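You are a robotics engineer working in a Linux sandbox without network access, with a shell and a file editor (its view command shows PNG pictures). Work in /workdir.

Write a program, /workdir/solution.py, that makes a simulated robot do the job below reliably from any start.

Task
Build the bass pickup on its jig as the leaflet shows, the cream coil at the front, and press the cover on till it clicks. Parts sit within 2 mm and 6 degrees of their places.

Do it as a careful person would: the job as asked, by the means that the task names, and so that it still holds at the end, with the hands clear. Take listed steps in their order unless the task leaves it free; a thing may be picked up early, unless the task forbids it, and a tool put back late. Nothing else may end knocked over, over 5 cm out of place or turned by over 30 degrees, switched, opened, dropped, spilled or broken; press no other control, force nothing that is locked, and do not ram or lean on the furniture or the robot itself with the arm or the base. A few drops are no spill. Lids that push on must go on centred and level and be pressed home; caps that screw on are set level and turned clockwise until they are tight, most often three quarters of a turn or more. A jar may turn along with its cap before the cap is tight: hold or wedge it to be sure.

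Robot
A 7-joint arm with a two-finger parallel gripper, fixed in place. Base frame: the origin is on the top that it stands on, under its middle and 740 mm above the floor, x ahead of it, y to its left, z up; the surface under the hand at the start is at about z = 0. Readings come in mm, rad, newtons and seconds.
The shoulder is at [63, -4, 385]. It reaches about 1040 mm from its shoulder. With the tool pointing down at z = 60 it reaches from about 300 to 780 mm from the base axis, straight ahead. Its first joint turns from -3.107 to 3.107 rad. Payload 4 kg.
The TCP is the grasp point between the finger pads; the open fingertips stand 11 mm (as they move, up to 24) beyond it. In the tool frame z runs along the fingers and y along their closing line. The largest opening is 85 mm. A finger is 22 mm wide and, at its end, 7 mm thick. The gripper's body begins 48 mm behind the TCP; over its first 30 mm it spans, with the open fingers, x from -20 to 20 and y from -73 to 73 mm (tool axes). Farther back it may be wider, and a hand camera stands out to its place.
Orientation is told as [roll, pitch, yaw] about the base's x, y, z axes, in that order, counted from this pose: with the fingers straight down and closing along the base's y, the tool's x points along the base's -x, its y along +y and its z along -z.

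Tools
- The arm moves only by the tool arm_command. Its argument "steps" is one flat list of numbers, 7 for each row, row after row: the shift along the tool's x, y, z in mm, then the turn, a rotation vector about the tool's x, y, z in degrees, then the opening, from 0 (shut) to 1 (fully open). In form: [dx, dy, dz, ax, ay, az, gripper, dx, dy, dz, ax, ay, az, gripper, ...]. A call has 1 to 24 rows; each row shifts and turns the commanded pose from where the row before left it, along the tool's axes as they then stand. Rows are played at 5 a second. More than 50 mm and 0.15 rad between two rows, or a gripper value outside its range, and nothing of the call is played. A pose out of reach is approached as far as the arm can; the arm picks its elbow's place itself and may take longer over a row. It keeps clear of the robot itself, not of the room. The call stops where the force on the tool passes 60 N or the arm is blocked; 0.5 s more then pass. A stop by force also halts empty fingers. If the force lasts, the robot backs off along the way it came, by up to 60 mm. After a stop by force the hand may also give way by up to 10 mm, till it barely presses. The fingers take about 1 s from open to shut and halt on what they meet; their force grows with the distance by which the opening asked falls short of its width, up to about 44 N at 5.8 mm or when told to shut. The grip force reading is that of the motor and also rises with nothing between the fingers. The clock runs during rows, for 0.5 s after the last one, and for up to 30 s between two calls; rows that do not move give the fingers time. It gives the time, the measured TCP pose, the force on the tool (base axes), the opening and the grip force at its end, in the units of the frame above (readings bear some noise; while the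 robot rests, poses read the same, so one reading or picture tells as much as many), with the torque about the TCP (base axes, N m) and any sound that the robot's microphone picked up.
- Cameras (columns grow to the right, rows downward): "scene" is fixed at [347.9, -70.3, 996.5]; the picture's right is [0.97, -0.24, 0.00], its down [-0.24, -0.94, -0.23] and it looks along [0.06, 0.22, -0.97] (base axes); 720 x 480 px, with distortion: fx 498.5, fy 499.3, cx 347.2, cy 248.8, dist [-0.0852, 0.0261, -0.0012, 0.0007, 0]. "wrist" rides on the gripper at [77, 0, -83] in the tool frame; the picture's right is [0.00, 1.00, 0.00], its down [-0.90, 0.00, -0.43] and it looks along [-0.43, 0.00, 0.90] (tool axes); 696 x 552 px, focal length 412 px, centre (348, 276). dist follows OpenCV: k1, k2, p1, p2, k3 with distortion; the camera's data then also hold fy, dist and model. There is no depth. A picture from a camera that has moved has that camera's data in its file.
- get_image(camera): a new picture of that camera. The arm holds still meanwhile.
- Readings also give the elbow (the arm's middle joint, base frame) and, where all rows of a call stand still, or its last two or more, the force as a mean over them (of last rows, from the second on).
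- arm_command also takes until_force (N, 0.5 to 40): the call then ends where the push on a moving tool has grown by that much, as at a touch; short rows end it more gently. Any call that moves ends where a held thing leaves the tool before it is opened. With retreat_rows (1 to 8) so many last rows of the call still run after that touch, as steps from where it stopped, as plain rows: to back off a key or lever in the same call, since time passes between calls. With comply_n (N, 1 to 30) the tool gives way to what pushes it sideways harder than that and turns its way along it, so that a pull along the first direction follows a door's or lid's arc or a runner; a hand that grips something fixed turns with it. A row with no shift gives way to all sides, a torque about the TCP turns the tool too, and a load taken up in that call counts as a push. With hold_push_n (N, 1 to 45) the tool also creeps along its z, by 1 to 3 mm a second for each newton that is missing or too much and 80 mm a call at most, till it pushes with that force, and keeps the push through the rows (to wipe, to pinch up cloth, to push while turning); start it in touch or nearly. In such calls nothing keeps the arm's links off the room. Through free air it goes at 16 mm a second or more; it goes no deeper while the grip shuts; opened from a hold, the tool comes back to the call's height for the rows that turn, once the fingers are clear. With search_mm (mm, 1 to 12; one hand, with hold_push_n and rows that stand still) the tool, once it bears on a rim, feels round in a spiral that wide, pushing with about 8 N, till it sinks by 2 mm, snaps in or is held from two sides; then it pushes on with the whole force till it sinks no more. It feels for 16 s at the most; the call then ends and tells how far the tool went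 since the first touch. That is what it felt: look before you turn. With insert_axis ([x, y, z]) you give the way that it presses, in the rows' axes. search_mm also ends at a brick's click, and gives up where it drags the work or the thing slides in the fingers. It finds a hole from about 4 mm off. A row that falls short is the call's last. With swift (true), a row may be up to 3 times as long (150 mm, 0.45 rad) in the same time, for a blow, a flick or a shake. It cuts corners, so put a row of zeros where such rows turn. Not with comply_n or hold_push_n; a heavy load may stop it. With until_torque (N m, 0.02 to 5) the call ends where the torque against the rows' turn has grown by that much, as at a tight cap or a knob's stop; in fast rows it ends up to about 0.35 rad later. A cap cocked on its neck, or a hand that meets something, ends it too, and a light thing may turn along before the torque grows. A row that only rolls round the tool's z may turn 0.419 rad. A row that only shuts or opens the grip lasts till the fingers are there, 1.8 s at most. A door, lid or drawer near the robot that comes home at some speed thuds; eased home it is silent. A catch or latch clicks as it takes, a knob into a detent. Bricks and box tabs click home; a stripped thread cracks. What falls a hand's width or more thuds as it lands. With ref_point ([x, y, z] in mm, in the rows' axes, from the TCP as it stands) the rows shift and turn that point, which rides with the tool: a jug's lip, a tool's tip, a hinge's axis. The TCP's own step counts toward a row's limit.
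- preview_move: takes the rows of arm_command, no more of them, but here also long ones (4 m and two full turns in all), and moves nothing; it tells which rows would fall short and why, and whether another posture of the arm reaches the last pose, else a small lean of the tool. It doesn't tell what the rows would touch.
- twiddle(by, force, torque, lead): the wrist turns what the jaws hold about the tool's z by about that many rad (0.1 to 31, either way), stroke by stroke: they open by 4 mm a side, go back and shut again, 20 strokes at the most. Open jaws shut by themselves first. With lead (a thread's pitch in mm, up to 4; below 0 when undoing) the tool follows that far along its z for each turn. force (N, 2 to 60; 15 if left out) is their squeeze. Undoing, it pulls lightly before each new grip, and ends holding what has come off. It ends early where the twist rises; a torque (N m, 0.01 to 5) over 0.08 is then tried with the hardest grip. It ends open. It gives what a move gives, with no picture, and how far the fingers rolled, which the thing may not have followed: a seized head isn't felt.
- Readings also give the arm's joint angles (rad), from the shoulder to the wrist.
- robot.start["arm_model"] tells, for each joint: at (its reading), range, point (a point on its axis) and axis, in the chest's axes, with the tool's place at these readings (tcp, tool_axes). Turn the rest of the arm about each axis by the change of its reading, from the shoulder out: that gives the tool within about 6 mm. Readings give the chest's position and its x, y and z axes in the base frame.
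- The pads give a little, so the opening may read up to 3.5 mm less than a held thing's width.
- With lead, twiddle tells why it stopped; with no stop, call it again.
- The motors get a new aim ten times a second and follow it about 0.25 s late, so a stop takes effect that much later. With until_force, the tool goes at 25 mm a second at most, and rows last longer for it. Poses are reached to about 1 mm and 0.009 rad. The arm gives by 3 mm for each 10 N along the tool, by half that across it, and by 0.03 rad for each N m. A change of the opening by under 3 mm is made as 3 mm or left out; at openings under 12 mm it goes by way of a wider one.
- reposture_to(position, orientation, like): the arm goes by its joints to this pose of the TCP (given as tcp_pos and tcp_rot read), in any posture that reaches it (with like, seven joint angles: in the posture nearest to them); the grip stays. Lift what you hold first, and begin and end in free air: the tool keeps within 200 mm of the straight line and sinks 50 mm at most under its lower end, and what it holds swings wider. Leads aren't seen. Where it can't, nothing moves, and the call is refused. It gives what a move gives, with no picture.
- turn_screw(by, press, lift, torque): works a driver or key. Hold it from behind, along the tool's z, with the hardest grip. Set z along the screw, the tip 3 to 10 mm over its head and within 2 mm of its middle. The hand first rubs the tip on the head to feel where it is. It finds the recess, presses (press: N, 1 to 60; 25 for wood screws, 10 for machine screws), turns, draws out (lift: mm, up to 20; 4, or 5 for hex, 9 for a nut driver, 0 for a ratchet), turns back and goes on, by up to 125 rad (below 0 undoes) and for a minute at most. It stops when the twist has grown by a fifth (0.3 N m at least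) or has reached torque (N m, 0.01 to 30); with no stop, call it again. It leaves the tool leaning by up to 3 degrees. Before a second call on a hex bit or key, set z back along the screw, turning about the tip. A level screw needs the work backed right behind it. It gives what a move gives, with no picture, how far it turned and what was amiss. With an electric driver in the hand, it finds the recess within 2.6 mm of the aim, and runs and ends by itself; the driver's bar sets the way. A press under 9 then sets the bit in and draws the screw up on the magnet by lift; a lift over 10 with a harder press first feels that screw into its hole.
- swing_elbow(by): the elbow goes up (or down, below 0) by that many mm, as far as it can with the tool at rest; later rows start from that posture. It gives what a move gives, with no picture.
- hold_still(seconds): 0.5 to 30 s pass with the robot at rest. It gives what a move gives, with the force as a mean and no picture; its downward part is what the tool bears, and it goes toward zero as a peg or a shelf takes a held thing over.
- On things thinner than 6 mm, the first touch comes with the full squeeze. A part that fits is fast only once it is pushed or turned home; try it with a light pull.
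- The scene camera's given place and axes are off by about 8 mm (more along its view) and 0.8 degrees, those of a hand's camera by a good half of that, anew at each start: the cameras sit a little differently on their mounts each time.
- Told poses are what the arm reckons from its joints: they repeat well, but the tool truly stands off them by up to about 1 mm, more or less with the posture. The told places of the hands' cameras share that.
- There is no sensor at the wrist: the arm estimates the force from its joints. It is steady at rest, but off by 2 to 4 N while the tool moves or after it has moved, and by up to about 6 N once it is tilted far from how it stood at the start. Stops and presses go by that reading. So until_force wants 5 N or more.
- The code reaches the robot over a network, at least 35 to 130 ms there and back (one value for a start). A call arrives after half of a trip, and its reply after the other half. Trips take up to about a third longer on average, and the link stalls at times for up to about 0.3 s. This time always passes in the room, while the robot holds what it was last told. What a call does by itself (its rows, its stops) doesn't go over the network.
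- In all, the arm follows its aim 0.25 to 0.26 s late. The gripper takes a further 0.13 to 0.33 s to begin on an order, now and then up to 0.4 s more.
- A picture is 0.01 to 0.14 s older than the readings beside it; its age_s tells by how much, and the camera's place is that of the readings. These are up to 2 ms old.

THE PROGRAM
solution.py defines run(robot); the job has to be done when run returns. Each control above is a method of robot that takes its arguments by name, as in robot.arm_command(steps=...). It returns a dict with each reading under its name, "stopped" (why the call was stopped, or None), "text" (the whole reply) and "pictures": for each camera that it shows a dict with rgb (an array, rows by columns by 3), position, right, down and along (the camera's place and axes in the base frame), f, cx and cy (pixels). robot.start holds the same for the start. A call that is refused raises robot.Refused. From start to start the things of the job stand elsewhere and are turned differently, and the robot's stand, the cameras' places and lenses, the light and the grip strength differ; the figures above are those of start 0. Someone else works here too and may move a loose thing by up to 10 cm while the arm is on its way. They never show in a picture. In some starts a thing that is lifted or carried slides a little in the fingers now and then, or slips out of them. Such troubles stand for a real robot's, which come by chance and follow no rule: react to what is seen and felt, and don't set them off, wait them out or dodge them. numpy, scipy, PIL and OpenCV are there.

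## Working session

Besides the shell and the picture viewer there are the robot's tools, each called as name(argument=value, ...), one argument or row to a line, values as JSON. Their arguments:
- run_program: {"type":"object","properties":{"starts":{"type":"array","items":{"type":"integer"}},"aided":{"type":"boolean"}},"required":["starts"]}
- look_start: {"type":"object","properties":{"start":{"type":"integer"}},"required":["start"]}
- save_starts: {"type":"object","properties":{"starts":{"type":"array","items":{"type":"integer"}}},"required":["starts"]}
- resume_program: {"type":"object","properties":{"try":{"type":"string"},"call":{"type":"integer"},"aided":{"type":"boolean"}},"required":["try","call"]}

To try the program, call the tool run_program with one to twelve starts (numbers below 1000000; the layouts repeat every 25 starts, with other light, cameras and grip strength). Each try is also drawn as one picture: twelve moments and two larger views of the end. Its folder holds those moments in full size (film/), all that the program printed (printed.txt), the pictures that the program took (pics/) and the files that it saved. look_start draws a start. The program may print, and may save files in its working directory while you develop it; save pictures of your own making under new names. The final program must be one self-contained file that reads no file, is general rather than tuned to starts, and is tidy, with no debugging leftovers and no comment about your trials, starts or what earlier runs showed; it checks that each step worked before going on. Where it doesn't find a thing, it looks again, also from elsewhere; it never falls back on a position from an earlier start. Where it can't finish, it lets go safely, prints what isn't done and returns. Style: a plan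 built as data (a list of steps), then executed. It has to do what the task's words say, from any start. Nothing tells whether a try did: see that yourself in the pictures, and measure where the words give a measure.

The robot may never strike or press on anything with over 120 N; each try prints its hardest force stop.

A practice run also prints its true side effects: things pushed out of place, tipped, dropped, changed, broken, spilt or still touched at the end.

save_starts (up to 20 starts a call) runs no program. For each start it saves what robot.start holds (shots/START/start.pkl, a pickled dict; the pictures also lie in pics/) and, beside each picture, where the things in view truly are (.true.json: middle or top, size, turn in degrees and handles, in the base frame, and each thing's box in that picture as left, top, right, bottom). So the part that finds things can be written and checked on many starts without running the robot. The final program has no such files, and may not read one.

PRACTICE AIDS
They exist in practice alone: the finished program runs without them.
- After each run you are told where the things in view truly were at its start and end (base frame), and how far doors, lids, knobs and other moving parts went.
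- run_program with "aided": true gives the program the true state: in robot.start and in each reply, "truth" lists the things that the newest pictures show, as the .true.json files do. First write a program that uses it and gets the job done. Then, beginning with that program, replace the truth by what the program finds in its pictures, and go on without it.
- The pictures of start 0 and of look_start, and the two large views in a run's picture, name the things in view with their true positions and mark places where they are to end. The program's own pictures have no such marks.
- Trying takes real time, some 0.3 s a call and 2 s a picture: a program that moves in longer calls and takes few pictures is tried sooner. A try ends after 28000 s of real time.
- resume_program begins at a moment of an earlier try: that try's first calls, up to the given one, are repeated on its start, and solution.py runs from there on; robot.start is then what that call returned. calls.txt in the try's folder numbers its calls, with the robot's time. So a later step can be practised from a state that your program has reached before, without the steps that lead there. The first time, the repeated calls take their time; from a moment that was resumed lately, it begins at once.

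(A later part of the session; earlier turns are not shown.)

View /workdir/tmp/a.png

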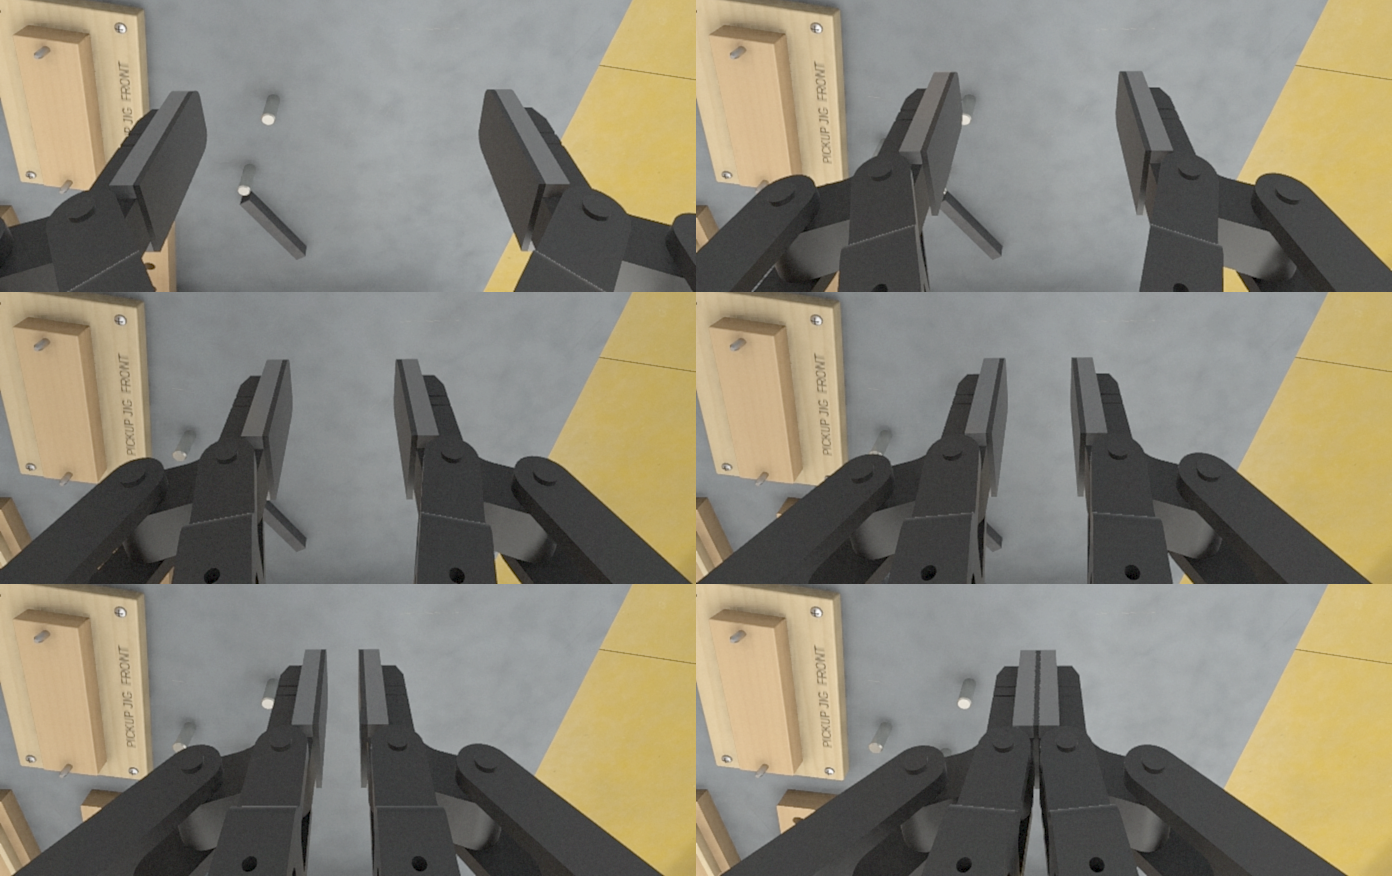

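```bash
cd /workdir
cat > dev/core.py <<'E'
import math

import cv2
import numpy as np
from scipy import ndimage
from scipy.spatial.transform import Rotation

rad = math.radians
UP = np.array([0.0, 0.0, 1.0])
DOWN = np.diag([-1.0, 1.0, -1.0])


def turn(vector):
    return Rotation.from_rotvec(vector).as_matrix()


def turn_z(angle):
    return turn([0.0, 0.0, angle])


def rotvec(matrix):
    return Rotation.from_matrix(matrix).as_rotvec()


def unit(vector):
    return vector / np.maximum(np.linalg.norm(vector, axis=-1, keepdims=True), 1e-9)


def wrap(angle, period=2 * math.pi):
    return (angle + period / 2) % period - period / 2


class Pose:
    """A rigid frame: `a @ b` chains frames, `a(points)` maps points out of the frame."""

    def __init__(self, pos=(0, 0, 0), rot=None):
        self.pos = np.array(pos, float)
        self.rot = np.eye(3) if rot is None else np.array(rot, float)

    def __matmul__(self, other):
        return Pose(self(other.pos), self.rot @ other.rot)

    def __call__(self, points):
        return np.asarray(points, float) @ self.rot.T + self.pos

    def inv(self):
        return Pose(-self.rot.T @ self.pos, self.rot.T)

    def shifted(self, shift):
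        return Pose(self.pos + shift, self.rot)

    def raised(self, height):
        return self.shifted(UP * height)

    def nudged(self, step):
        return Pose(self.pos + step[:3], turn(step[3:]) @ self.rot)

    @property
    def yaw(self):
        return math.atan2(self.rot[1, 0], self.rot[0, 0])

    @property
    def tilt(self):
        return math.acos(min(1.0, abs(self.rot[2, 2])))


def flat(x, y, z=0.0, yaw=0.0):
    return Pose((x, y, z), turn_z(yaw))


CAMERA = Pose((77.0, 0.0, -83.0), np.array([[0, 1, 0], [-0.9024, 0, -0.4309], [-0.4309, 0, 0.9024]]).T)
AXIS = np.array([60.0, 0.0])


def azimuth(pos):
    return math.atan2(pos[1] - AXIS[1], pos[0] - AXIS[0])


def polar(pose):
    """Tool pose as (azimuth, radius, height, lean x, lean y, twist) about the first joint."""
    az = azimuth(pose.pos)
    local = turn_z(-az) @ pose.rot @ DOWN
    axis = np.cross(UP, local[:, 2])
    lean = unit(axis) * math.acos(min(1.0, local[2, 2]))
    twist = Pose(rot=turn(-lean) @ local).yaw % (2 * math.pi) - 2 * math.pi
    return np.array([az, np.linalg.norm(pose.pos[:2] - AXIS), pose.pos[2], lean[0], lean[1], twist])


def from_polar(q):
    az, radius, z, lean_x, lean_y, twist = q
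    return Pose((AXIS[0] + radius * math.cos(az), AXIS[1] + radius * math.sin(az), z),
                turn_z(az) @ turn([lean_x, lean_y, 0]) @ turn_z(twist) @ DOWN)


class Arm:
    def __init__(self, robot):
        self.robot = robot
        self.read(robot.start)
        self.aim = self.pose
        self.opening = 85.0
        self.log = []

    def read(self, reply):
        self.reply = reply
        self.pose = Pose(reply["tcp_pos"], Rotation.from_euler("xyz", reply["tcp_rot"]).as_matrix() @ DOWN)
        self.width = reply["gripper_width"]
        self.force = np.array(reply["force"])
        self.joints = np.array(reply["joint angles"])

    def play(self, poses, **options):
        for first in range(0, len(poses), 24):
            steps = []
            for pose in poses[first:first + 24]:
                step = self.aim.inv() @ pose
                steps += [*step.pos, *np.degrees(rotvec(step.rot)), self.opening / 85.0]
                self.aim = pose
            self.read(self.robot.arm_command(steps=[float(v) for v in steps], **options))
            if self.reply["stopped"] or np.linalg.norm(self.pose.pos - self.aim.pos) > 8:
                self.aim = self.pose
                print('STOP', self.reply['text'].split('\n')[-1])
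                return False
        return True

    def line(self, goal, step=40.0):
        swing = rotvec(goal.rot @ self.aim.rot.T)
        shift = goal.pos - self.aim.pos
        n = max(1, math.ceil(np.linalg.norm(shift) / step), math.ceil(np.linalg.norm(swing) / 0.14))
        return [self.aim.nudged(np.r_[shift, swing] * k / n) for k in range(1, n + 1)]

    def arc(self, goal):
        a, b = polar(self.aim), polar(goal)
        a[5] = self.joints[6] - math.pi + wrap(a[5] - self.joints[6] + math.pi)
        d = b - a
        d[0] = wrap(d[0])
        length = math.hypot(d[0] * max(a[1], b[1]), math.hypot(d[1], d[2]))
        n = max(1, math.ceil(length / 45), math.ceil((abs(d[0]) + abs(d[5]) + math.hypot(d[3], d[4])) / 0.145))
        return [from_polar(a + d * k / n) for k in range(1, n + 1)]

    def snap(self, cam='wrist'):
        o = self.robot.get_image(camera=cam)
        self.log.append(dict(pic=o['pictures'][cam], cam=cam, reply={k: v for k, v in self.reply.items() if k != 'pictures'}, truth=o.get('truth')))
        return o
E
cat > dev/e5.py <<'E'
import pickle
def view_pose(target,dist,yaw,slant):
    # camera axis slant from vertical
    rot=turn_z(yaw)@turn([0,rad(25.5)-slant,0])@DOWN
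    cam=rot@CAMERA.rot
    return Pose(np.array(target)-cam[:,2]*dist-rot@CAMERA.pos,rot)
def run(robot):
    a=Arm(robot)
    def look(t,d,yaw,sl):
        g=view_pose(t,d,rad(yaw),rad(sl))
        ok=a.play(a.line(a.aim.raised(max(0,110-a.aim.pos[2]))))
        ok=a.play(a.arc(g.raised(max(0,110-g.pos[2]))))
        ok=a.play(a.line(g)+[g])
        print(t,d,yaw,sl,ok,np.round(a.pose.pos-g.pos,1),a.joints, round(g.pos[2]))
        a.snap()
    for y,sl,d in [(0,25,200),(-45,10,190),(-90,25,190),(-90,0,190),(-135,35,200),(-180,25,200),(-180,5,200),(-230,25,200),(-270,25,190),(-270,45,190),(-270,8,190)]: look([350,228,20],d,y,sl)
    for y,sl,d in [(-20,25,150),(-90,25,135),(-90,45,150),(-135,10,140),(-180,25,150),(-180,48,160),(-270,25,135),(-270,50,150)]: look([359,99,5],d,y,sl)
    for y,sl,d in [(-90,30,135),(-180,30,135),(-270,45,140)]: look([317,51,5],d,y,sl)
    for y,sl,d in [(-60,25,150),(-180,25,150),(-270,25,150),(-270,50,150)]: look([527,241,15],d,y,sl)
    for y,sl,d in [(0,25,150),(-180,25,150),(-270,25,150),(-270,50,150)]: look([450,337,10],d,y,sl)
    for y,sl,d in [(0,25,150),(-180,25,150),(-270,25,150),(-270,50,150)]: look([365,347,10],d,y,sl)
    for y,sl,d in [(0,25,160),(-180,25,160),(-240,25,160)]: look([133,324,15],d,y,sl)
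    pickle.dump(a.log,open('log.pkl','wb'))
E
cat dev/core.py dev/e5.py > solution.py
```

```text
(no output)
```

run_program(
  starts=[9],
  aided=true,
)

```text
start 9: the program ran to its end; ended at 192 s after 153 calls; force stops 0; side effects: none; picture: runs/008_start9/film.png
truly, at the start (base frame, mm): pickup base plate middle [359.0, 99.0, 10.0], turned 180.0 degrees; ceramic bar middle [317.0, 51.0, 5.0], turned 7.0 degrees; maple spacer middle [134.0, 290.0, 14.0], turned 1.0 degrees; cream coil middle [450.0, 337.0, 6.0], turned -13.0 degrees; maple spacer middle [132.0, 358.0, 14.0], turned 1.0 degrees; black coil middle [365.0, 347.0, 6.0], turned -75.0 degrees; pole piece middle [284.0, 397.0, 12.0], turned 38.0 degrees; pole piece middle [152.0, 325.0, 21.0], turned 65.0 degrees; pole piece middle [302.0, 366.0, 12.0], turned -47.0 degrees; pole piece middle [438.0, 232.0, 12.0], turned 142.0 degrees; pole piece middle [466.0, 385.0, 12.0], turned -102.0 degrees; pole piece middle [138.0, 264.0, 12.0], turned -81.0 degrees; pole piece middle [460.0, 335.0, 12.0], turned -42.0 degrees; pole piece middle [215.0, 327.0, 12.0], turned -135.0 degrees; pickup cover middle [527.0, 241.0, 12.0], turned 0.0 degrees; plate block middle [495.0, 180.0, 8.0], turned 0.0 degrees
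truly, at the end (base frame, mm): pickup base plate middle [359.0, 99.0, 10.0], turned 180.0 degrees; ceramic bar middle [317.0, 51.0, 5.0], turned 7.0 degrees; maple spacer middle [134.0, 290.0, 14.0], turned 1.0 degrees; cream coil middle [450.0, 337.0, 6.0], turned -13.0 degrees; maple spacer middle [132.0, 358.0, 14.0], turned 1.0 degrees; black coil middle [365.0, 347.0, 6.0], turned -75.0 degrees; pole piece middle [284.0, 397.0, 12.0], turned 38.0 degrees; pole piece middle [152.0, 325.0, 21.0], turned 65.0 degrees; pole piece middle [302.0, 366.0, 12.0], turned -47.0 degrees; pole piece middle [138.0, 264.0, 12.0], turned -81.0 degrees; pole piece middle [460.0, 335.0, 12.0], turned -42.0 degrees; pole piece middle [215.0, 327.0, 12.0], turned -135.0 degrees; pickup cover middle [527.0, 241.0, 12.0], turned 0.0 degrees; slotted block middle [133.0, 324.0, 6.0], turned 1.0 degrees; pole block middle [144.0, 200.0, 8.0], turned 0.0 degrees; scrap tray middle [-7.0, 262.0, 11.0], turned 0.0 degrees
 2.274 -2.459 -0.103  1.059] 58
STOP chest axes: [[1.0, 0.0, 0.0], [0.0, 1.0, 0.0], [0.0, 0.0, 1.0]]
[317, 51, 5] 135 -90 30 True [-0.1  0.   0.3] [-0.443  1.204 -0.981  2.433 -1.408 -0.99   2.789] 45
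[317, 51, 5] 135 -180 30 True [-0.6  0.2 -0.7] [-0.41   1.11  -0.852  2.417 -1.471 -0.738  1.304] 45
[317, 51, 5] 140 -270 45 True [-0.2 -0.1 -0.5] [-0.77   1.129 -0.803  2.435 -1.253 -0.41  -0.059] 51
STOP chest axes: [[1.0, 0.0, 0.0], [0.0, 1.0, 0.0], [0.0, 0.0, 1.0]]
STOP chest axes: [[1.0, 0.0, 0.0], [0.0, 1.0, 0.0], [0.0, 0.0, 1.0]]
[527, 241, 15] 150 -60 25 False [-38.9 -45.4  41.7] [-0.323  1.613 -1.686  1.751 -1.581 -1.623  3.06 ] 67
[527, 241, 15] 150 -180 25 True [-0.3 -0.6 -1. ] [-0.143  1.63  -1.58   1.6   -1.503 -1.58   1.684] 67
[527, 241, 15] 150 -270 25 True [ 0.   0.3 -0.6] [-0.101  1.613 -1.562  1.517 -1.525 -1.567  0.152] 67
[527, 241, 15] 150 -270 50 True [ 0.   0.2 -0.5] [-0.452  1.803 -1.695  1.721 -1.499 -1.318  0.339] 68
STOP chest axes: [[1.0, 0.0, 0.0], [0.0, 1.0, 0.0], [0.0, 0.0, 1.0]]
STOP chest axes: [[1.0, 0.0, 0.0], [0.0, 1.0, 0.0], [0.0, 0.0, 1.0]]
[450, 337, 10] 150 0 25 False [ 26.5 -37.1  47.3] [-0.106  1.628 -1.703  1.613 -1.562 -1.555  3.065] 62
[450, 337, 10] 150 -180 25 True [ 0.3  0.5 -0.8] [ 0.093  1.634 -1.567  1.628 -1.496 -1.574  1.417] 62
[450, 337, 10] 150 -270 25 True [ 0.1 -0.2 -0.2] [ 0.119  1.614 -1.548  1.55  -1.524 -1.553 -0.099] 62
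[450, 337, 10] 150 -270 50 True [-0.3  0.1 -0.2] [-0.25   1.799 -1.642  1.868 -1.36  -1.274 -0.028] 63
STOP chest axes: [[1.0, 0.0, 0.0], [0.0, 1.0, 0.0], [0.0, 0.0, 1.0]]
STOP chest axes: [[1.0, 0.0, 0.0], [0.0, 1.0, 0.0], [0.0, 0.0, 1.0]]
[365, 347, 10] 150 0 25 False [21.5 -4.8 47.2] [ 0.026  1.569 -1.632  1.792 -1.569 -1.503  3.061] 62
[365, 347, 10] 150 -180 25 True [-0.3  0.3  0.3] [ 0.168  1.569 -1.485  1.82  -1.545 -1.487  1.155] 62
[365, 347, 10] 150 -270 25 True [-0.3 -0.5  0. ] [ 0.194  1.518 -1.426  1.745 -1.599 -1.426 -0.363] 62
[365, 347, 10] 150 -270 50 True [-0.6  0.2 -0.1] [-0.188  1.684 -1.482  2.096 -1.274 -1.145 -0.379] 63
STOP chest axes: [[1.0, 0.0, 0.0], [0.0, 1.0, 0.0], [0.0, 0.0, 1.0]]
STOP chest axes: [[1.0, 0.0, 0.0], [0.0, 1.0, 0.0], [0.0, 0.0, 1.0]]
[133, 324, 15] 160 0 25 False [21.8  6.9 33.9] [ 0.511  1.843 -1.932  2.208 -1.522 -1.97   3.067] 76
[133, 324, 15] 160 -180 25 True [-0.3  0.3 -0.1] [ 0.585  1.628 -1.576  2.227 -1.525 -1.621  0.328] 76
[133, 324, 15] 160 -240 25 True [-0.4 -0.1 -0.8] [ 0.578  1.593 -1.543  2.194 -1.541 -1.573 -0.681] 76
```

```bash
cd /workdir; grep -v STOP runs/008_start9/printed.txt | head -20 | cut -c1-120; python3 - <<'E'
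import pickle,cv2,numpy as np
L=pickle.load(open('/workdir/runs/008_start9/log.pkl','rb'))
ims=[]
for i in (15,18):
    im=L[i]['pic']['rgb'][:,:,::-1]
    im=im[::-1,::-1]
    ims.append(im)
a=cv2.resize(ims[1][160:370,130:560],None,fx=3,fy=3,interpolation=cv2.INTER_CUBIC)
b=cv2.resize(L[17]['pic']['rgb'][::-1,::-1,::-1][150:400,130:560],None,fx=3,fy=3,interpolation=cv2.INTER_CUBIC)
cv2.imwrite('/workdir/tmp/a.png',np.vstack([a,b]))
E
```

```text
[350, 228, 20] 200 0 25 True [-0.2 -0.2  0.4] [ 0.436  0.679 -0.332  2.128  0.524  0.419  1.955] 118
[350, 228, 20] 190 -45 10 True [-0.6 -0.2 -0.1] [ 0.105  0.789 -0.433  2.032  0.12   0.468  1.808] 107
[350, 228, 20] 190 -90 25 True [-0.2  0.1  0. ] [ 0.712  0.674  0.059  2.122 -0.124  0.344  1.021] 108
[350, 228, 20] 190 -90 0 True [-0.1  0.1  0.3] [-0.229  0.857 -0.599  2.344 -0.044 -0.044  1.442] 102
[350, 228, 20] 200 -135 35 True [-0.5 -0.3 -0.1] [ 0.883  0.763  0.293  1.874 -0.272  0.712  0.358] 115
[350, 228, 20] 200 -180 25 True [-0.  -0.3  0. ] [ 0.942  0.677  0.4    2.117 -0.581  0.445 -0.093] 118
[350, 228, 20] 200 -180 5 True [-0.3  0.1  0.8] [ 1.178  0.663  0.286  2.428 -0.735 -0.176 -0.23 ] 115
[350, 228, 20] 200 -230 25 True [-0.6 -0.1  0.5] [ 1.126  0.735  0.675  2.14  -0.871  0.562 -0.677] 118
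[350, 228, 20] 190 -270 25 True [-0.4  0.1  0.4] [ 1.225  0.817  0.824  2.147 -1.038  0.663 -1.223] 108
[350, 228, 20] 190 -270 45 True [-0.4 -0.1 -0.1] [ 0.552  0.716  0.332  2.347 -1.578  0.532 -0.328] 102
[350, 228, 20] 190 -270 8 True [-0.7  0.2 -0. ] [ 1.464  1.023  0.969  1.874 -0.716  0.922 -1.742] 106
[359, 99, 5] 150 -20 25 True [-0.1 -0.2  0. ] [ 0.175  0.805 -0.15   2.255  0.817  0.14   1.7  ] 57
[359, 99, 5] 135 -90 25 True [-0.5 -0.6  0. ] [ 0.236  0.834 -0.012  2.316  0.262 -0.007  1.068] 44
[359, 99, 5] 150 -90 45 True [ 0.1 -0.5 -0.3] [0.791 0.866 0.257 2.145 0.253 0.356 0.717] 58
[359, 99, 5] 140 -135 10 True [ 2.3 -2.4  0.9] [-0.319  1.063 -0.66   2.525 -0.756 -0.665  1.564] 42
[359, 99, 5] 150 -180 25 True [-0.1 -0.6 -1.7] [ 0.105  0.857 -0.403  2.293 -1.759 -0.382  1.471] 57
[359, 99, 5] 160 -180 48 True [ 0.5  2.3 -2.1] [-0.178  1.127 -0.773  1.798 -2.384 -1.042  2.222] 65
[359, 99, 5] 135 -270 25 True [-1.4 -1.7 -3.5] [ 0.424  0.852 -0.031  2.227 -2.421 -0.155  0.499] 44
[359, 99, 5] 150 -270 50 True [ 1.4 -0.3 -0.8] [-0.417  0.941 -0.503  2.274 -2.459 -0.103  1.059] 58
[317, 51, 5] 135 -90 30 True [-0.1  0.   0.3] [-0.443  1.204 -0.981  2.433 -1.408 -0.99   2.789] 45
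```

View /workdir/tmp/a.png

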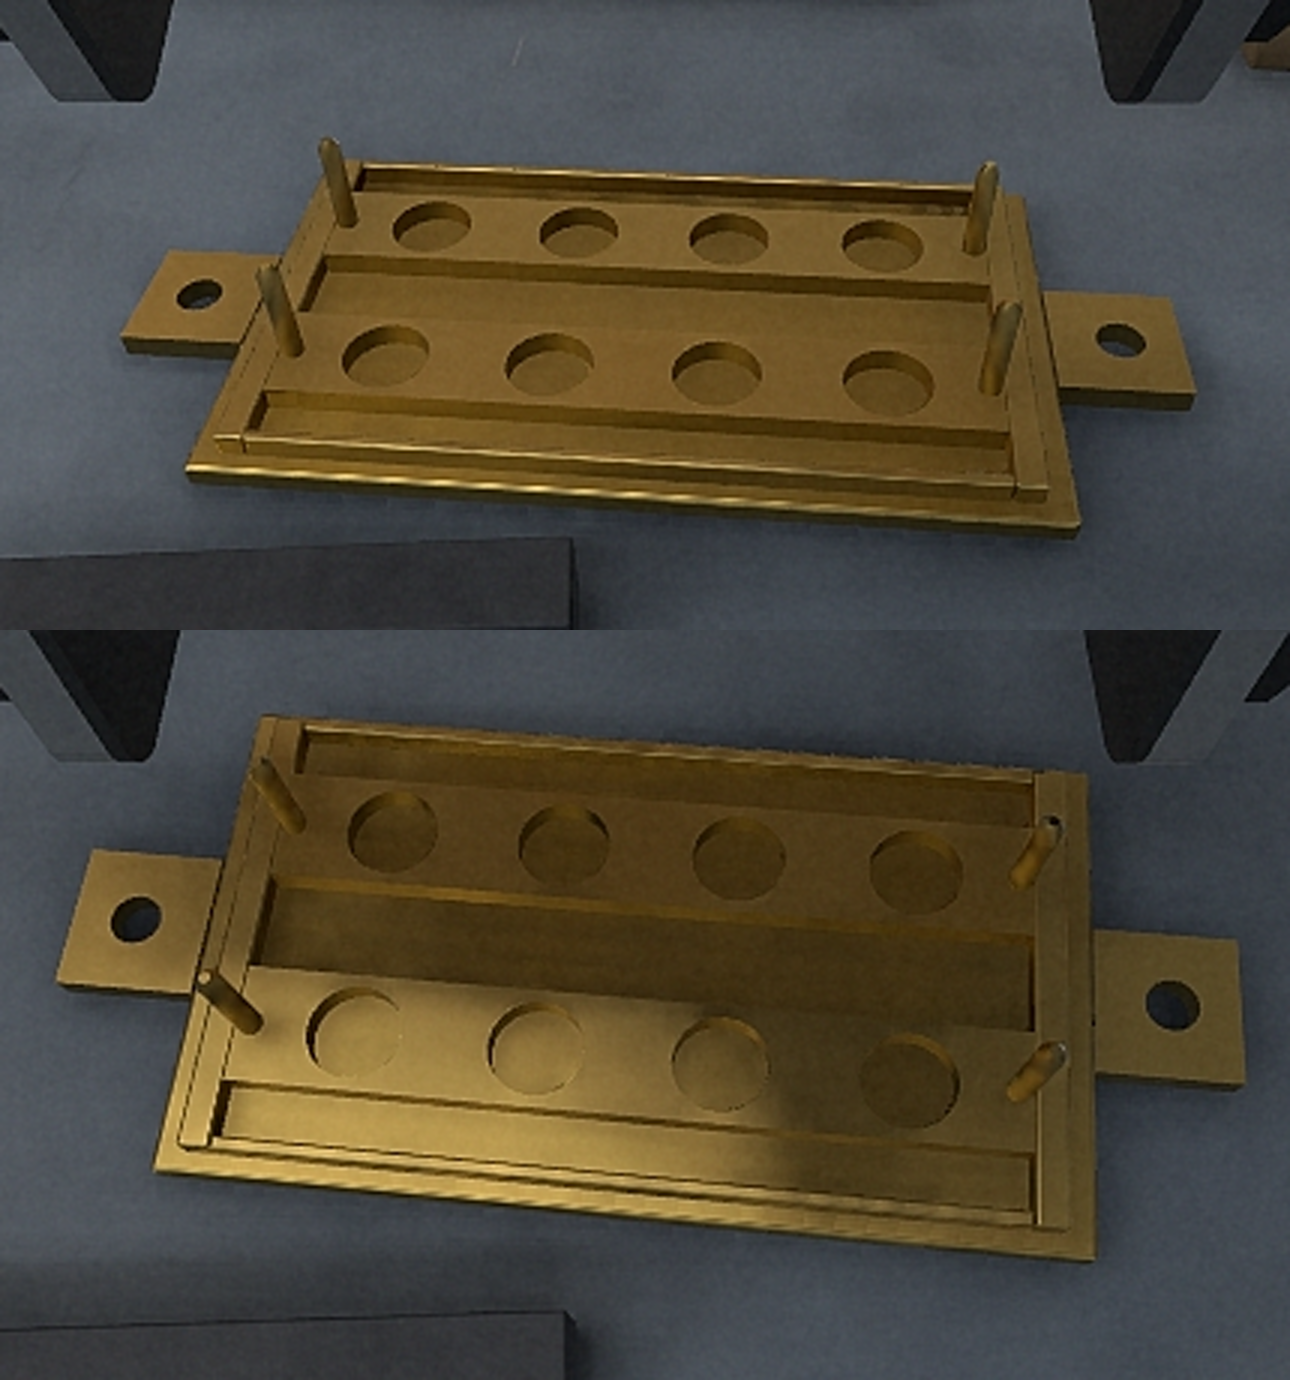

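```bash
cd /workdir; cat > dev/vis0.py <<'E'


# ---------------------------------------------------------------- outlines

def stroke(a, b, facing=UP, pitch=2.5):
    """Edge samples along a straight line; each row is point, tangent and the side it is seen from."""
    a, b = np.array(a, float), np.array(b, float)
    n = max(1, int(np.linalg.norm(b - a) / pitch) - 1)
    s = (np.arange(n)[:, None] + 1) / (n + 1)
    return np.hstack([a + (b - a) * s, np.tile(np.r_[unit(b - a), facing], (n, 1))])


def ring(x, y, z, radius, start=0.0, sweep=2 * math.pi, side=0, pitch=2.0):
    """Edge samples along a level arc, seen from above, from outside (side 1) or from inside (-1)."""
    n = max(10, int(abs(sweep) * radius / pitch))
    t = start + sweep * (np.arange(n) + 0.5) / n
    out = np.stack([np.cos(t), np.sin(t), 0 * t], 1)
    return np.hstack([[x, y, z] + radius * out, np.cross(UP, out), side * out if side else np.tile(UP, (n, 1))])


def rectangle(hx, hy, z, side=0, x=0.0, y=0.0, pitch=2.5):
    corners = [(x + hx, y - hy, z), (x + hx, y + hy, z), (x - hx, y + hy, z), (x - hx, y - hy, z)]
    outward = [(1, 0, 0), (0, 1, 0), (-1, 0, 0), (0, -1, 0)]
    return np.vstack([stroke(corners[k], corners[(k + 1) % 4], np.multiply(outward[k], side) if side else UP, pitch)
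                      for k in range(4)])


def oval(half, radius, z, side=0):
    return np.vstack([edge for s in (1, -1) for edge in (
        ring(s * half, 0, z, radius, -s * math.pi / 2, math.pi, side),
        stroke((-half, s * radius, z), (half, s * radius, z), (0, s * side, 0) if side else UP))])


class Shape:
    """Edges to look for, upright rods (x, y, radius, foot, top) and solid boxes (low and high corner)."""

    def __init__(self, edges, boxes=(), rods=()):
        self.edges = np.vstack(edges)
        self.boxes = np.array(boxes, float).reshape(-1, 2, 3)
        self.rods = rods

    def seen_from(self, eye, every=False):
        """Points and tangents of the edges that face an eye given in the shape's own frame."""
        rows = [self.edges]
        for x, y, radius, foot, top in self.rods:
            toward = eye[:2] - (x, y)
            span = math.acos(min(1.0, radius / np.linalg.norm(toward)))
            for s in (span, -span):
                angle = math.atan2(toward[1], toward[0]) + s
                px, py = x + radius * math.cos(angle), y + radius * math.sin(angle)
                rows.append(stroke((px, py, foot), (px, py, top), np.r_[unit(toward), 0], 1.5))
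        rows = np.vstack(rows)
        faces = np.sum(unit(eye - rows[:, :3]) * rows[:, 6:], 1) > 0.15
        return (rows[:, :3], rows[:, 3:6], faces) if every else (rows[faces, :3], rows[faces, 3:6])


def hidden_by(boxes, points, eye):
    """Which points lie behind one of the boxes, all given in one frame."""
    ray = eye - points
    ray = np.where(np.abs(ray) < 1e-6, 1e-6, ray)
    t = (boxes[:, :, None, :] - points) / ray
    near, far = t.min(1).max(2), t.max(1).min(2)
    return ((near < far) & (far > 0.004) & (near < 1)).any(0)


def tip_reach(width):
    """How far the fingertips stand beyond the TCP at this opening."""
    return 24.0 - 57.2 + math.sqrt(57.2 ** 2 - (width / 2 - 6) ** 2)


def finger_boxes(width):
    half, tip = width / 2, tip_reach(width)
    right = np.array([[(-11, half, tip - 38), (11, half + 6.5, tip)],
                      [(-7.5, half + 5, tip - 45), (7.5, half + 14, tip - 2)],
                      [(-20, half + 1, tip - 56), (20, half + 20, tip - 38)],
                      [(-20, min(half, 12) + 1, -75), (20, half + 60, tip - 48)]])
    left = right * (1, -1, 1)
    left[:, :, 1] = left[:, ::-1, 1]
    return np.vstack([right, left])


def box_corners(box):
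    return np.array([(x, y, z) for x in box[:, 0] for y in box[:, 1] for z in box[:, 2]])


def sample(image, uv):
    uv = np.asarray(uv, np.float32)
    flat_uv = uv.reshape(-1, uv.shape[-2] if uv.ndim > 2 else 1, 2)
    return cv2.remap(image, flat_uv, None, cv2.INTER_LINEAR).reshape(uv.shape[:-1] + image.shape[2:])


class View:
    """A picture with its camera; `width` is the opening for a picture from the wrist."""

    def __init__(self, picture, width=None, mount=Pose()):
        self.told = Pose(picture["position"], Rotation.from_matrix(
            np.array([picture["right"], picture["down"], picture["along"]]).T).as_matrix())
        self.tool = self.told @ CAMERA.inv()
        self.camera = self.told @ mount
        self.focal = np.array([picture["f"], picture.get("fy", picture["f"])])
        self.centre = np.array([picture["cx"], picture["cy"]]) - 0.5
        self.dist = picture.get("dist")
        self.rgb = picture["rgb"]
        self.image = cv2.GaussianBlur(self.rgb.astype(np.float32), (0, 0), 0.8)
        self.noise = max(0.25, float(np.median(np.linalg.norm(self.image[::3, 2:] - self.image[::3, :-2], axis=2))) / 2)
        self.clear = np.zeros(self.rgb.shape[:2], np.uint8)
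        self.clear[4:-4, 4:-4] = 1
        if width is not None:
            own = np.zeros_like(self.clear)
            for box in finger_boxes(width):
                corners = self.project(self.tool(box_corners(box)))
                cv2.fillConvexPoly(own, cv2.convexHull(np.round(corners).astype(np.int32)), 1)
            self.clear[cv2.dilate(own, np.ones((7, 7), np.uint8)) > 0] = 0

    def project(self, points):
        local = (points - self.camera.pos) @ self.camera.rot
        xy = local[..., :2] / np.maximum(local[..., 2:], 5.0)
        if self.dist is not None:
            k1, k2, p1, p2, k3 = self.dist
            x, y = np.clip(xy[..., 0], -1.3, 1.3), np.clip(xy[..., 1], -1.3, 1.3)
            r2 = x * x + y * y
            gain = 1 + r2 * (k1 + r2 * (k2 + r2 * k3))
            xy = np.stack([x * gain + 2 * p1 * x * y + p2 * (r2 + 2 * x * x),
                           y * gain + p1 * (r2 + 2 * y * y) + 2 * p2 * x * y], -1)
        return xy * self.focal + self.centre

    def rays(self, uv):
        xy = (np.asarray(uv, float) - self.centre) / self.focal
        return unit(np.concatenate([xy, np.ones_like(xy[..., :1])], -1) @ self.camera.rot.T)

    def on_plane(self, uv, z):
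        ray = self.rays(uv)
        return self.camera.pos + ray * (z - self.camera.pos[2]) / np.minimum(ray[..., 2:], -1e-3)

    def shows(self, points):
        u, v = np.round(self.project(points)).astype(int).T
        rows, columns = self.clear.shape
        return self.clear[np.clip(v, 0, rows - 1), np.clip(u, 0, columns - 1)] > 0

    def edges_near(self, points, tangents, reach):
        """For each point: the image normal, how far along it the best edge lies, and that edge's clarity (0 to 1)."""
        uv = self.project(points)
        along = unit(self.project(points + 0.2 * tangents) - uv)
        normal = along[:, ::-1] * (1, -1)
        offsets = np.arange(-math.ceil(reach) - 1.5, math.ceil(reach) + 1.6, 0.5)
        profile = sum(sample(self.image, (uv + s * along)[:, None] + offsets[:, None] * normal[:, None])
                      for s in (-1.8, 0.0, 1.8)) / 3
        slope = np.linalg.norm(profile[:, 3:] - profile[:, :-3], axis=2) / 1.5 / self.noise
        offsets = (offsets[3:] + offsets[:-3]) / 2
        before, here, after = slope[:, :-2], slope[:, 1:-1], slope[:, 2:]
        clarity = np.where((here >= before) & (here > after), here ** 2 / (here ** 2 + 9), 0)
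        best = np.argmax(clarity * here ** 0.3 * np.exp(-0.5 * (offsets[1:-1] / reach) ** 2), 1)
        k = np.arange(len(uv))
        bend = np.minimum(before[k, best] - 2 * here[k, best] + after[k, best], -1e-6)
        shift = offsets[1:-1][best] + np.clip(0.25 * (before[k, best] - after[k, best]) / bend, -0.3, 0.3)
        return normal, shift, clarity[k, best]
E
cat > dev/meas.py <<'E'
import pickle,sys,copy
exec(open('/workdir/dev/core.py').read()+open('/workdir/dev/vis0.py').read())
from scipy.optimize import least_squares
np.set_printoptions(precision=2,suppress=True,linewidth=170)
def overlay(view,items,zoom=2,pad=25,gamma=1):
    pts=[];
    for sh,pose in items:
        p,t=sh.seen_from(pose.inv()(view.camera.pos)); p=pose(p); pts.append(view.project(p[view.shows(p)]))
    uv=np.vstack(pts); lo=np.maximum(uv.min(0)-pad,0).astype(int); hi=(uv.max(0)+pad).astype(int)
    im=cv2.resize(view.rgb[lo[1]:hi[1],lo[0]:hi[0],::-1],None,fx=zoom,fy=zoom,interpolation=cv2.INTER_CUBIC)
    im=(255*(im/255.)**gamma).astype(np.uint8)
    for u in (uv-lo+.5)*zoom-.5: cv2.circle(im,tuple(np.round(u*16).astype(int)),14,(255,0,255),-1,cv2.LINE_AA,4)
    return im
def sheet(ims,cols,out='/workdir/tmp/a.png'):
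    h=max(i.shape[0] for i in ims);w=max(i.shape[1] for i in ims)
    ims=[cv2.copyMakeBorder(i,0,h-i.shape[0],0,w-i.shape[1],0) for i in ims]
    while len(ims)%cols: ims.append(np.zeros_like(ims[0]))
    cv2.imwrite(out,np.vstack([np.hstack(ims[i:i+cols]) for i in range(0,len(ims),cols)]))
def rect(view,cx,cy,z,hx,hy,res=.2):
    X,Y=np.meshgrid(np.arange(-hx,hx,res)+cx,np.arange(hy,-hy,-res)+cy)
    return sample(view.rgb,view.project(np.dstack([X,Y,X*0+z])))[:,:,::-1].copy()
def measure(views,make,par,pose,free,mount=Pose(),fit_mount=False,reaches=(8,5,3,2,1.5,1.2),vs=(.4,.002),fit_f=False):
    names=list(free); nv=len(views); par=dict(par)
    x=np.zeros(6+len(names)+7+6*nv); x[6:6+len(names)]=[par[n] for n in names]; f0=views[0].focal.copy()
    def setup(x):
        p=dict(par); p.update(zip(names,x[6:6+len(names)]))
        m=mount.nudged(x[6+len(names):12+len(names)])
        for i,v in enumerate(views):
            d=x[13+len(names)+6*i:][:6]; v.camera=v.told.nudged(d)@m; v.focal=f0*(1+x[12+len(names)])
        return make(p),pose.nudged(x[:6]),p,m
    for r in reaches:
        sh,po,p,m=setup(x); obs=[]
        for v in views:
            P,T,f=sh.seen_from(po.inv()(v.camera.pos),True); W=po(P); f&=v.shows(W)
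            n,s,c=v.edges_near(W[f],T[f]@po.rot.T,r); obs.append((f,n,np.sum(n*v.project(W[f]),1)+s,np.sqrt(c),len(P)))
        def res(x):
            sh,po,p,m=setup(x); out=[]
            for v,(f,n,d,c,N) in zip(views,obs):
                P=sh.seen_from(po.inv()(v.camera.pos),True)[0]
                e=(np.sum(n*v.project(po(P[f])),1)-d); k=r/4
                out.append(c*np.sign(e)*np.sqrt(k*k*np.log1p(e*e/k/k)))
            out.append((x[13+len(names):].reshape(-1,6)/np.repeat(vs,3)).ravel()*(1.5 if r<4 else 10))
            out.append(x[6+len(names):12+len(names)]/np.repeat([5,.01],3)*(1 if fit_mount else 1e4))
            out.append(x[12+len(names):13+len(names)]*(10 if fit_f and r<4 else 1e6))
            out.append(x[2:5]*[1e3,1e5,1e5]*np.array(par.get('lock',[0,1,1])))
            out.append((x[6:6+len(names)]-[par[n] for n in names])*(.3 if r<4 else 3))
            return np.concatenate(out)
        x=least_squares(res,x,x_scale='jac',max_nfev=6,method='trf').x
    sh,po,p,m=setup(x)
    print({n:round(float(p[n]),2) for n in names}); print('pose',po.pos,np.degrees(rotvec(po.rot)),'mount',m.pos,np.degrees(rotvec(m.rot)),'f',x[12+len(names)].round(4))
    d=x[13+len(names):].reshape(-1,6); print('view corr rms',d[:,:3].std(0),np.degrees(d[:,3:].std(0)),'med res',np.median(np.abs(res(x))).round(3))
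    return sh,po,p,m
# fixed sample counts so that sizes may vary during a fit
_s,_r=stroke,ring
def stroke(a,b,facing=UP,pitch=2.5):
    L=np.linalg.norm(np.subtract(b,a)); n=24 if L>59 else 12 if L>30 else 6 if L>3.5 else 1
    return _s(a,b,facing,L/(n+1.5))
def ring(x,y,z,radius,start=0.,sweep=2*math.pi,side=0,pitch=2): return _r(x,y,z,radius,start,sweep,side,abs(sweep)*radius/16.5)
def load(run): return [(View(l['pic'],l['reply']['gripper_width']) if l['cam']=='wrist' else View(l['pic'])) for l in pickle.load(open(f'/workdir/runs/{run}/log.pkl','rb'))]
E
cat > tmp/m1.py <<'E'
exec(open('/workdir/dev/meas.py').read())
V=load('008_start9')
def jig(p):
    return Shape([rectangle(p['a'],p['b'],p['h']),rectangle(p['c'],p['d'],p['H']),rectangle(p['c'],p['d'],p['h'],1),rectangle(p['a'],p['b'],0,1)]+[ring(sx*p['sx'],sy*p['sy'],p['sz'],p['sr']) for sx in(1,-1) for sy in(1,-1)],rods=[(s*p['px'],0,p['pr'],p['H']+.5,p['H']+6) for s in(1,-1)])
par=dict(a=76,b=44,h=8,c=62,d=17,H=20,sx=67,sy=35,sz=8.5,sr=3.7,px=55,pr=2)
ims=[rect(V[i],335,220,z,95,60,.3) for i in (0,5,8) for z in (8,20)]
sheet(ims,2)
E
python3 tmp/m1.py
```

```text
(no output)
```

View /workdir/tmp/a.png

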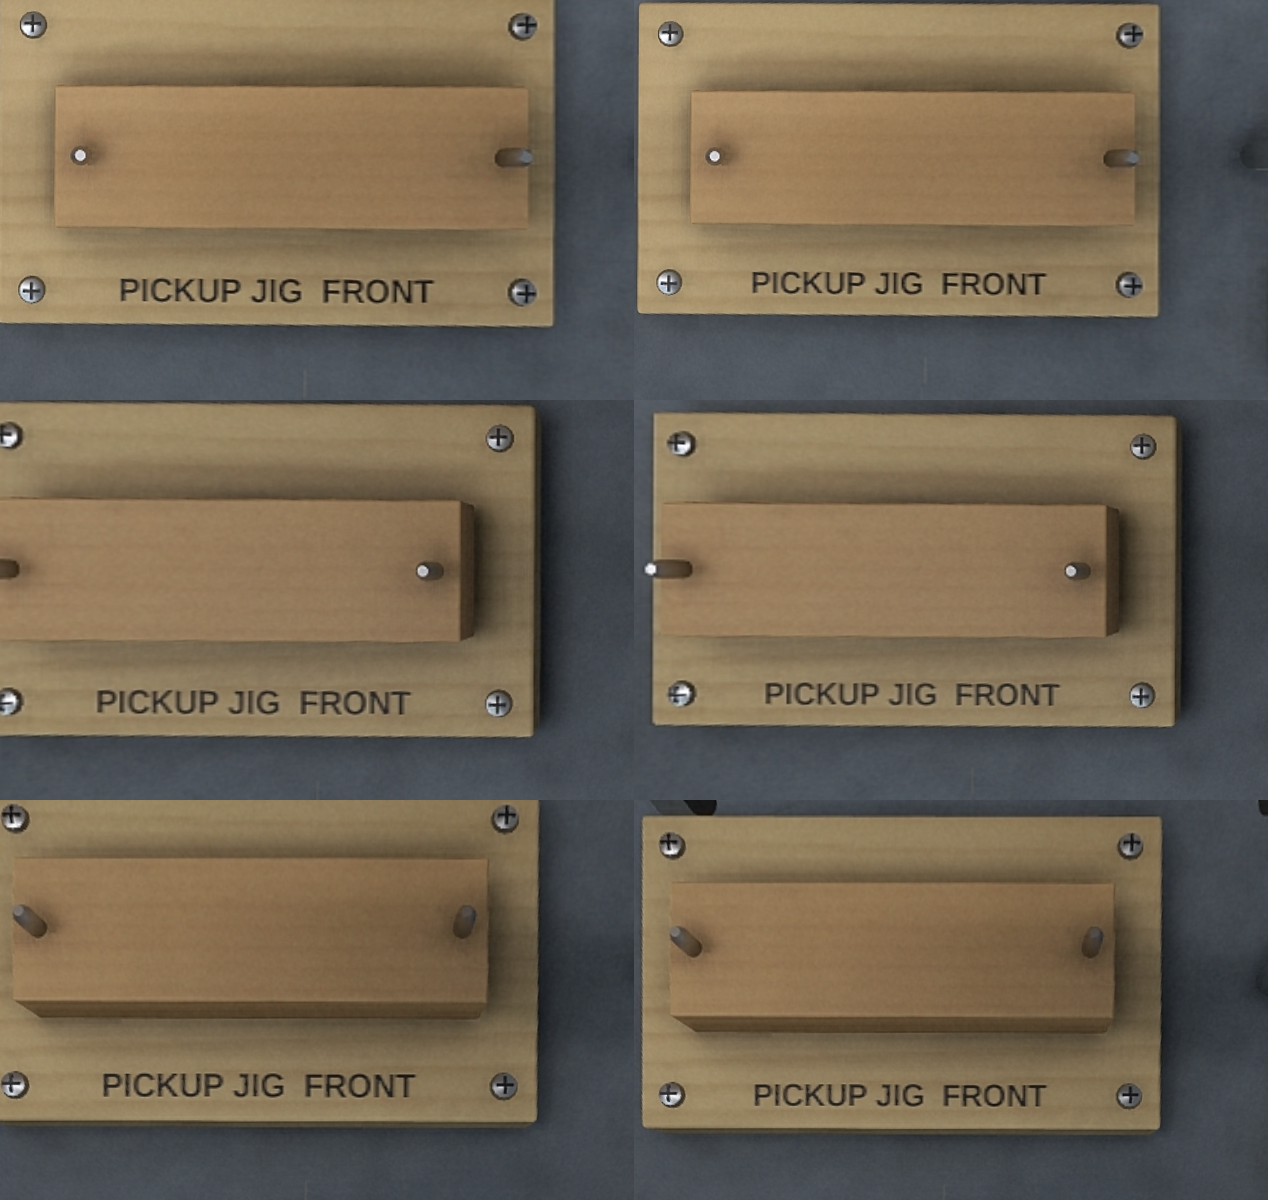

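```bash
cd /workdir; cat > tmp/m1.py <<'E'
exec(open('/workdir/dev/meas.py').read())
V=load('008_start9')
def jig(p):
    return Shape([rectangle(p['a'],p['b'],p['h']),rectangle(p['c'],p['d'],p['H']),rectangle(p['c'],p['d'],p['h'],1),rectangle(p['a'],p['b'],0,1)]+[ring(sx*p['sx'],sy*p['sy'],p['sz'],p['sr']) for sx in(1,-1) for sy in(1,-1)]+[ring(s*p['px'],0,p['pt'],p['ptr']) for s in(1,-1)],rods=[(s*p['px'],0,p['pr'],p['H']+.3,p['H']+6.5) for s in(1,-1)])
par=dict(a=80,b=48,h=12,c=63,d=19,H=28,sx=71,sy=39,sz=12.5,sr=4,px=55,pr=2.3,pt=38,ptr=1.4,lock=[1,1,1])
vs=V[:11]
sh,po,p,m=measure(vs,jig,par,flat(320,232),[k for k in par if k!='lock'],fit_mount=True,reaches=(14,10,8,5,3,2,1.5),fit_f=True)
p['lock']=[0,0,0]
sh,po,p,m=measure(vs,jig,p,po,[k for k in par if k!='lock'],mount=m,fit_mount=True,reaches=(3,2,1.5),fit_f=False)
pickle.dump((m.pos,m.rot),open('/workdir/tmp/mount9.pkl','wb'))
sheet([overlay(vs[i],[(sh,po)],2) for i in (2,9)],2)
E
time python3 tmp/m1.py
```

```text
{'a': 81.44, 'b': 48.75, 'h': 11.36, 'c': 63.98, 'd': 19.08, 'H': 25.84, 'sx': 71.16, 'sy': 40.35, 'sz': 10.13, 'sr': 2.12, 'px': 57.15, 'pr': 2.56, 'pt': 35.42, 'ptr': 1.18}
pose [320.35 230.73   0.  ] [ 0.    0.   -0.09] mount [-2.77  0.01  1.54] [ 0.37  0.29 -0.06] f -0.0069
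view corr rms [0.04 0.05 0.08] [0.02 0.02 0.01] med res 0.144
{'a': 81.34, 'b': 48.7, 'h': 10.73, 'c': 63.9, 'd': 19.05, 'H': 25.2, 'sx': 71.06, 'sy': 40.3, 'sz': 9.47, 'sr': 2.13, 'px': 57.07, 'pr': 2.55, 'pt': 34.77, 'ptr': 1.18}
pose [320.39 230.71   0.87] [ 0.01 -0.   -0.06] mount [-2.8   0.12  1.56] [ 0.38  0.3  -0.09] f -0.0
view corr rms [0.03 0.04 0.09] [0.01 0.01 0.01] med res 0.141
real	0m33.464s
user	0m39.206s
sys	0m0.457s
```

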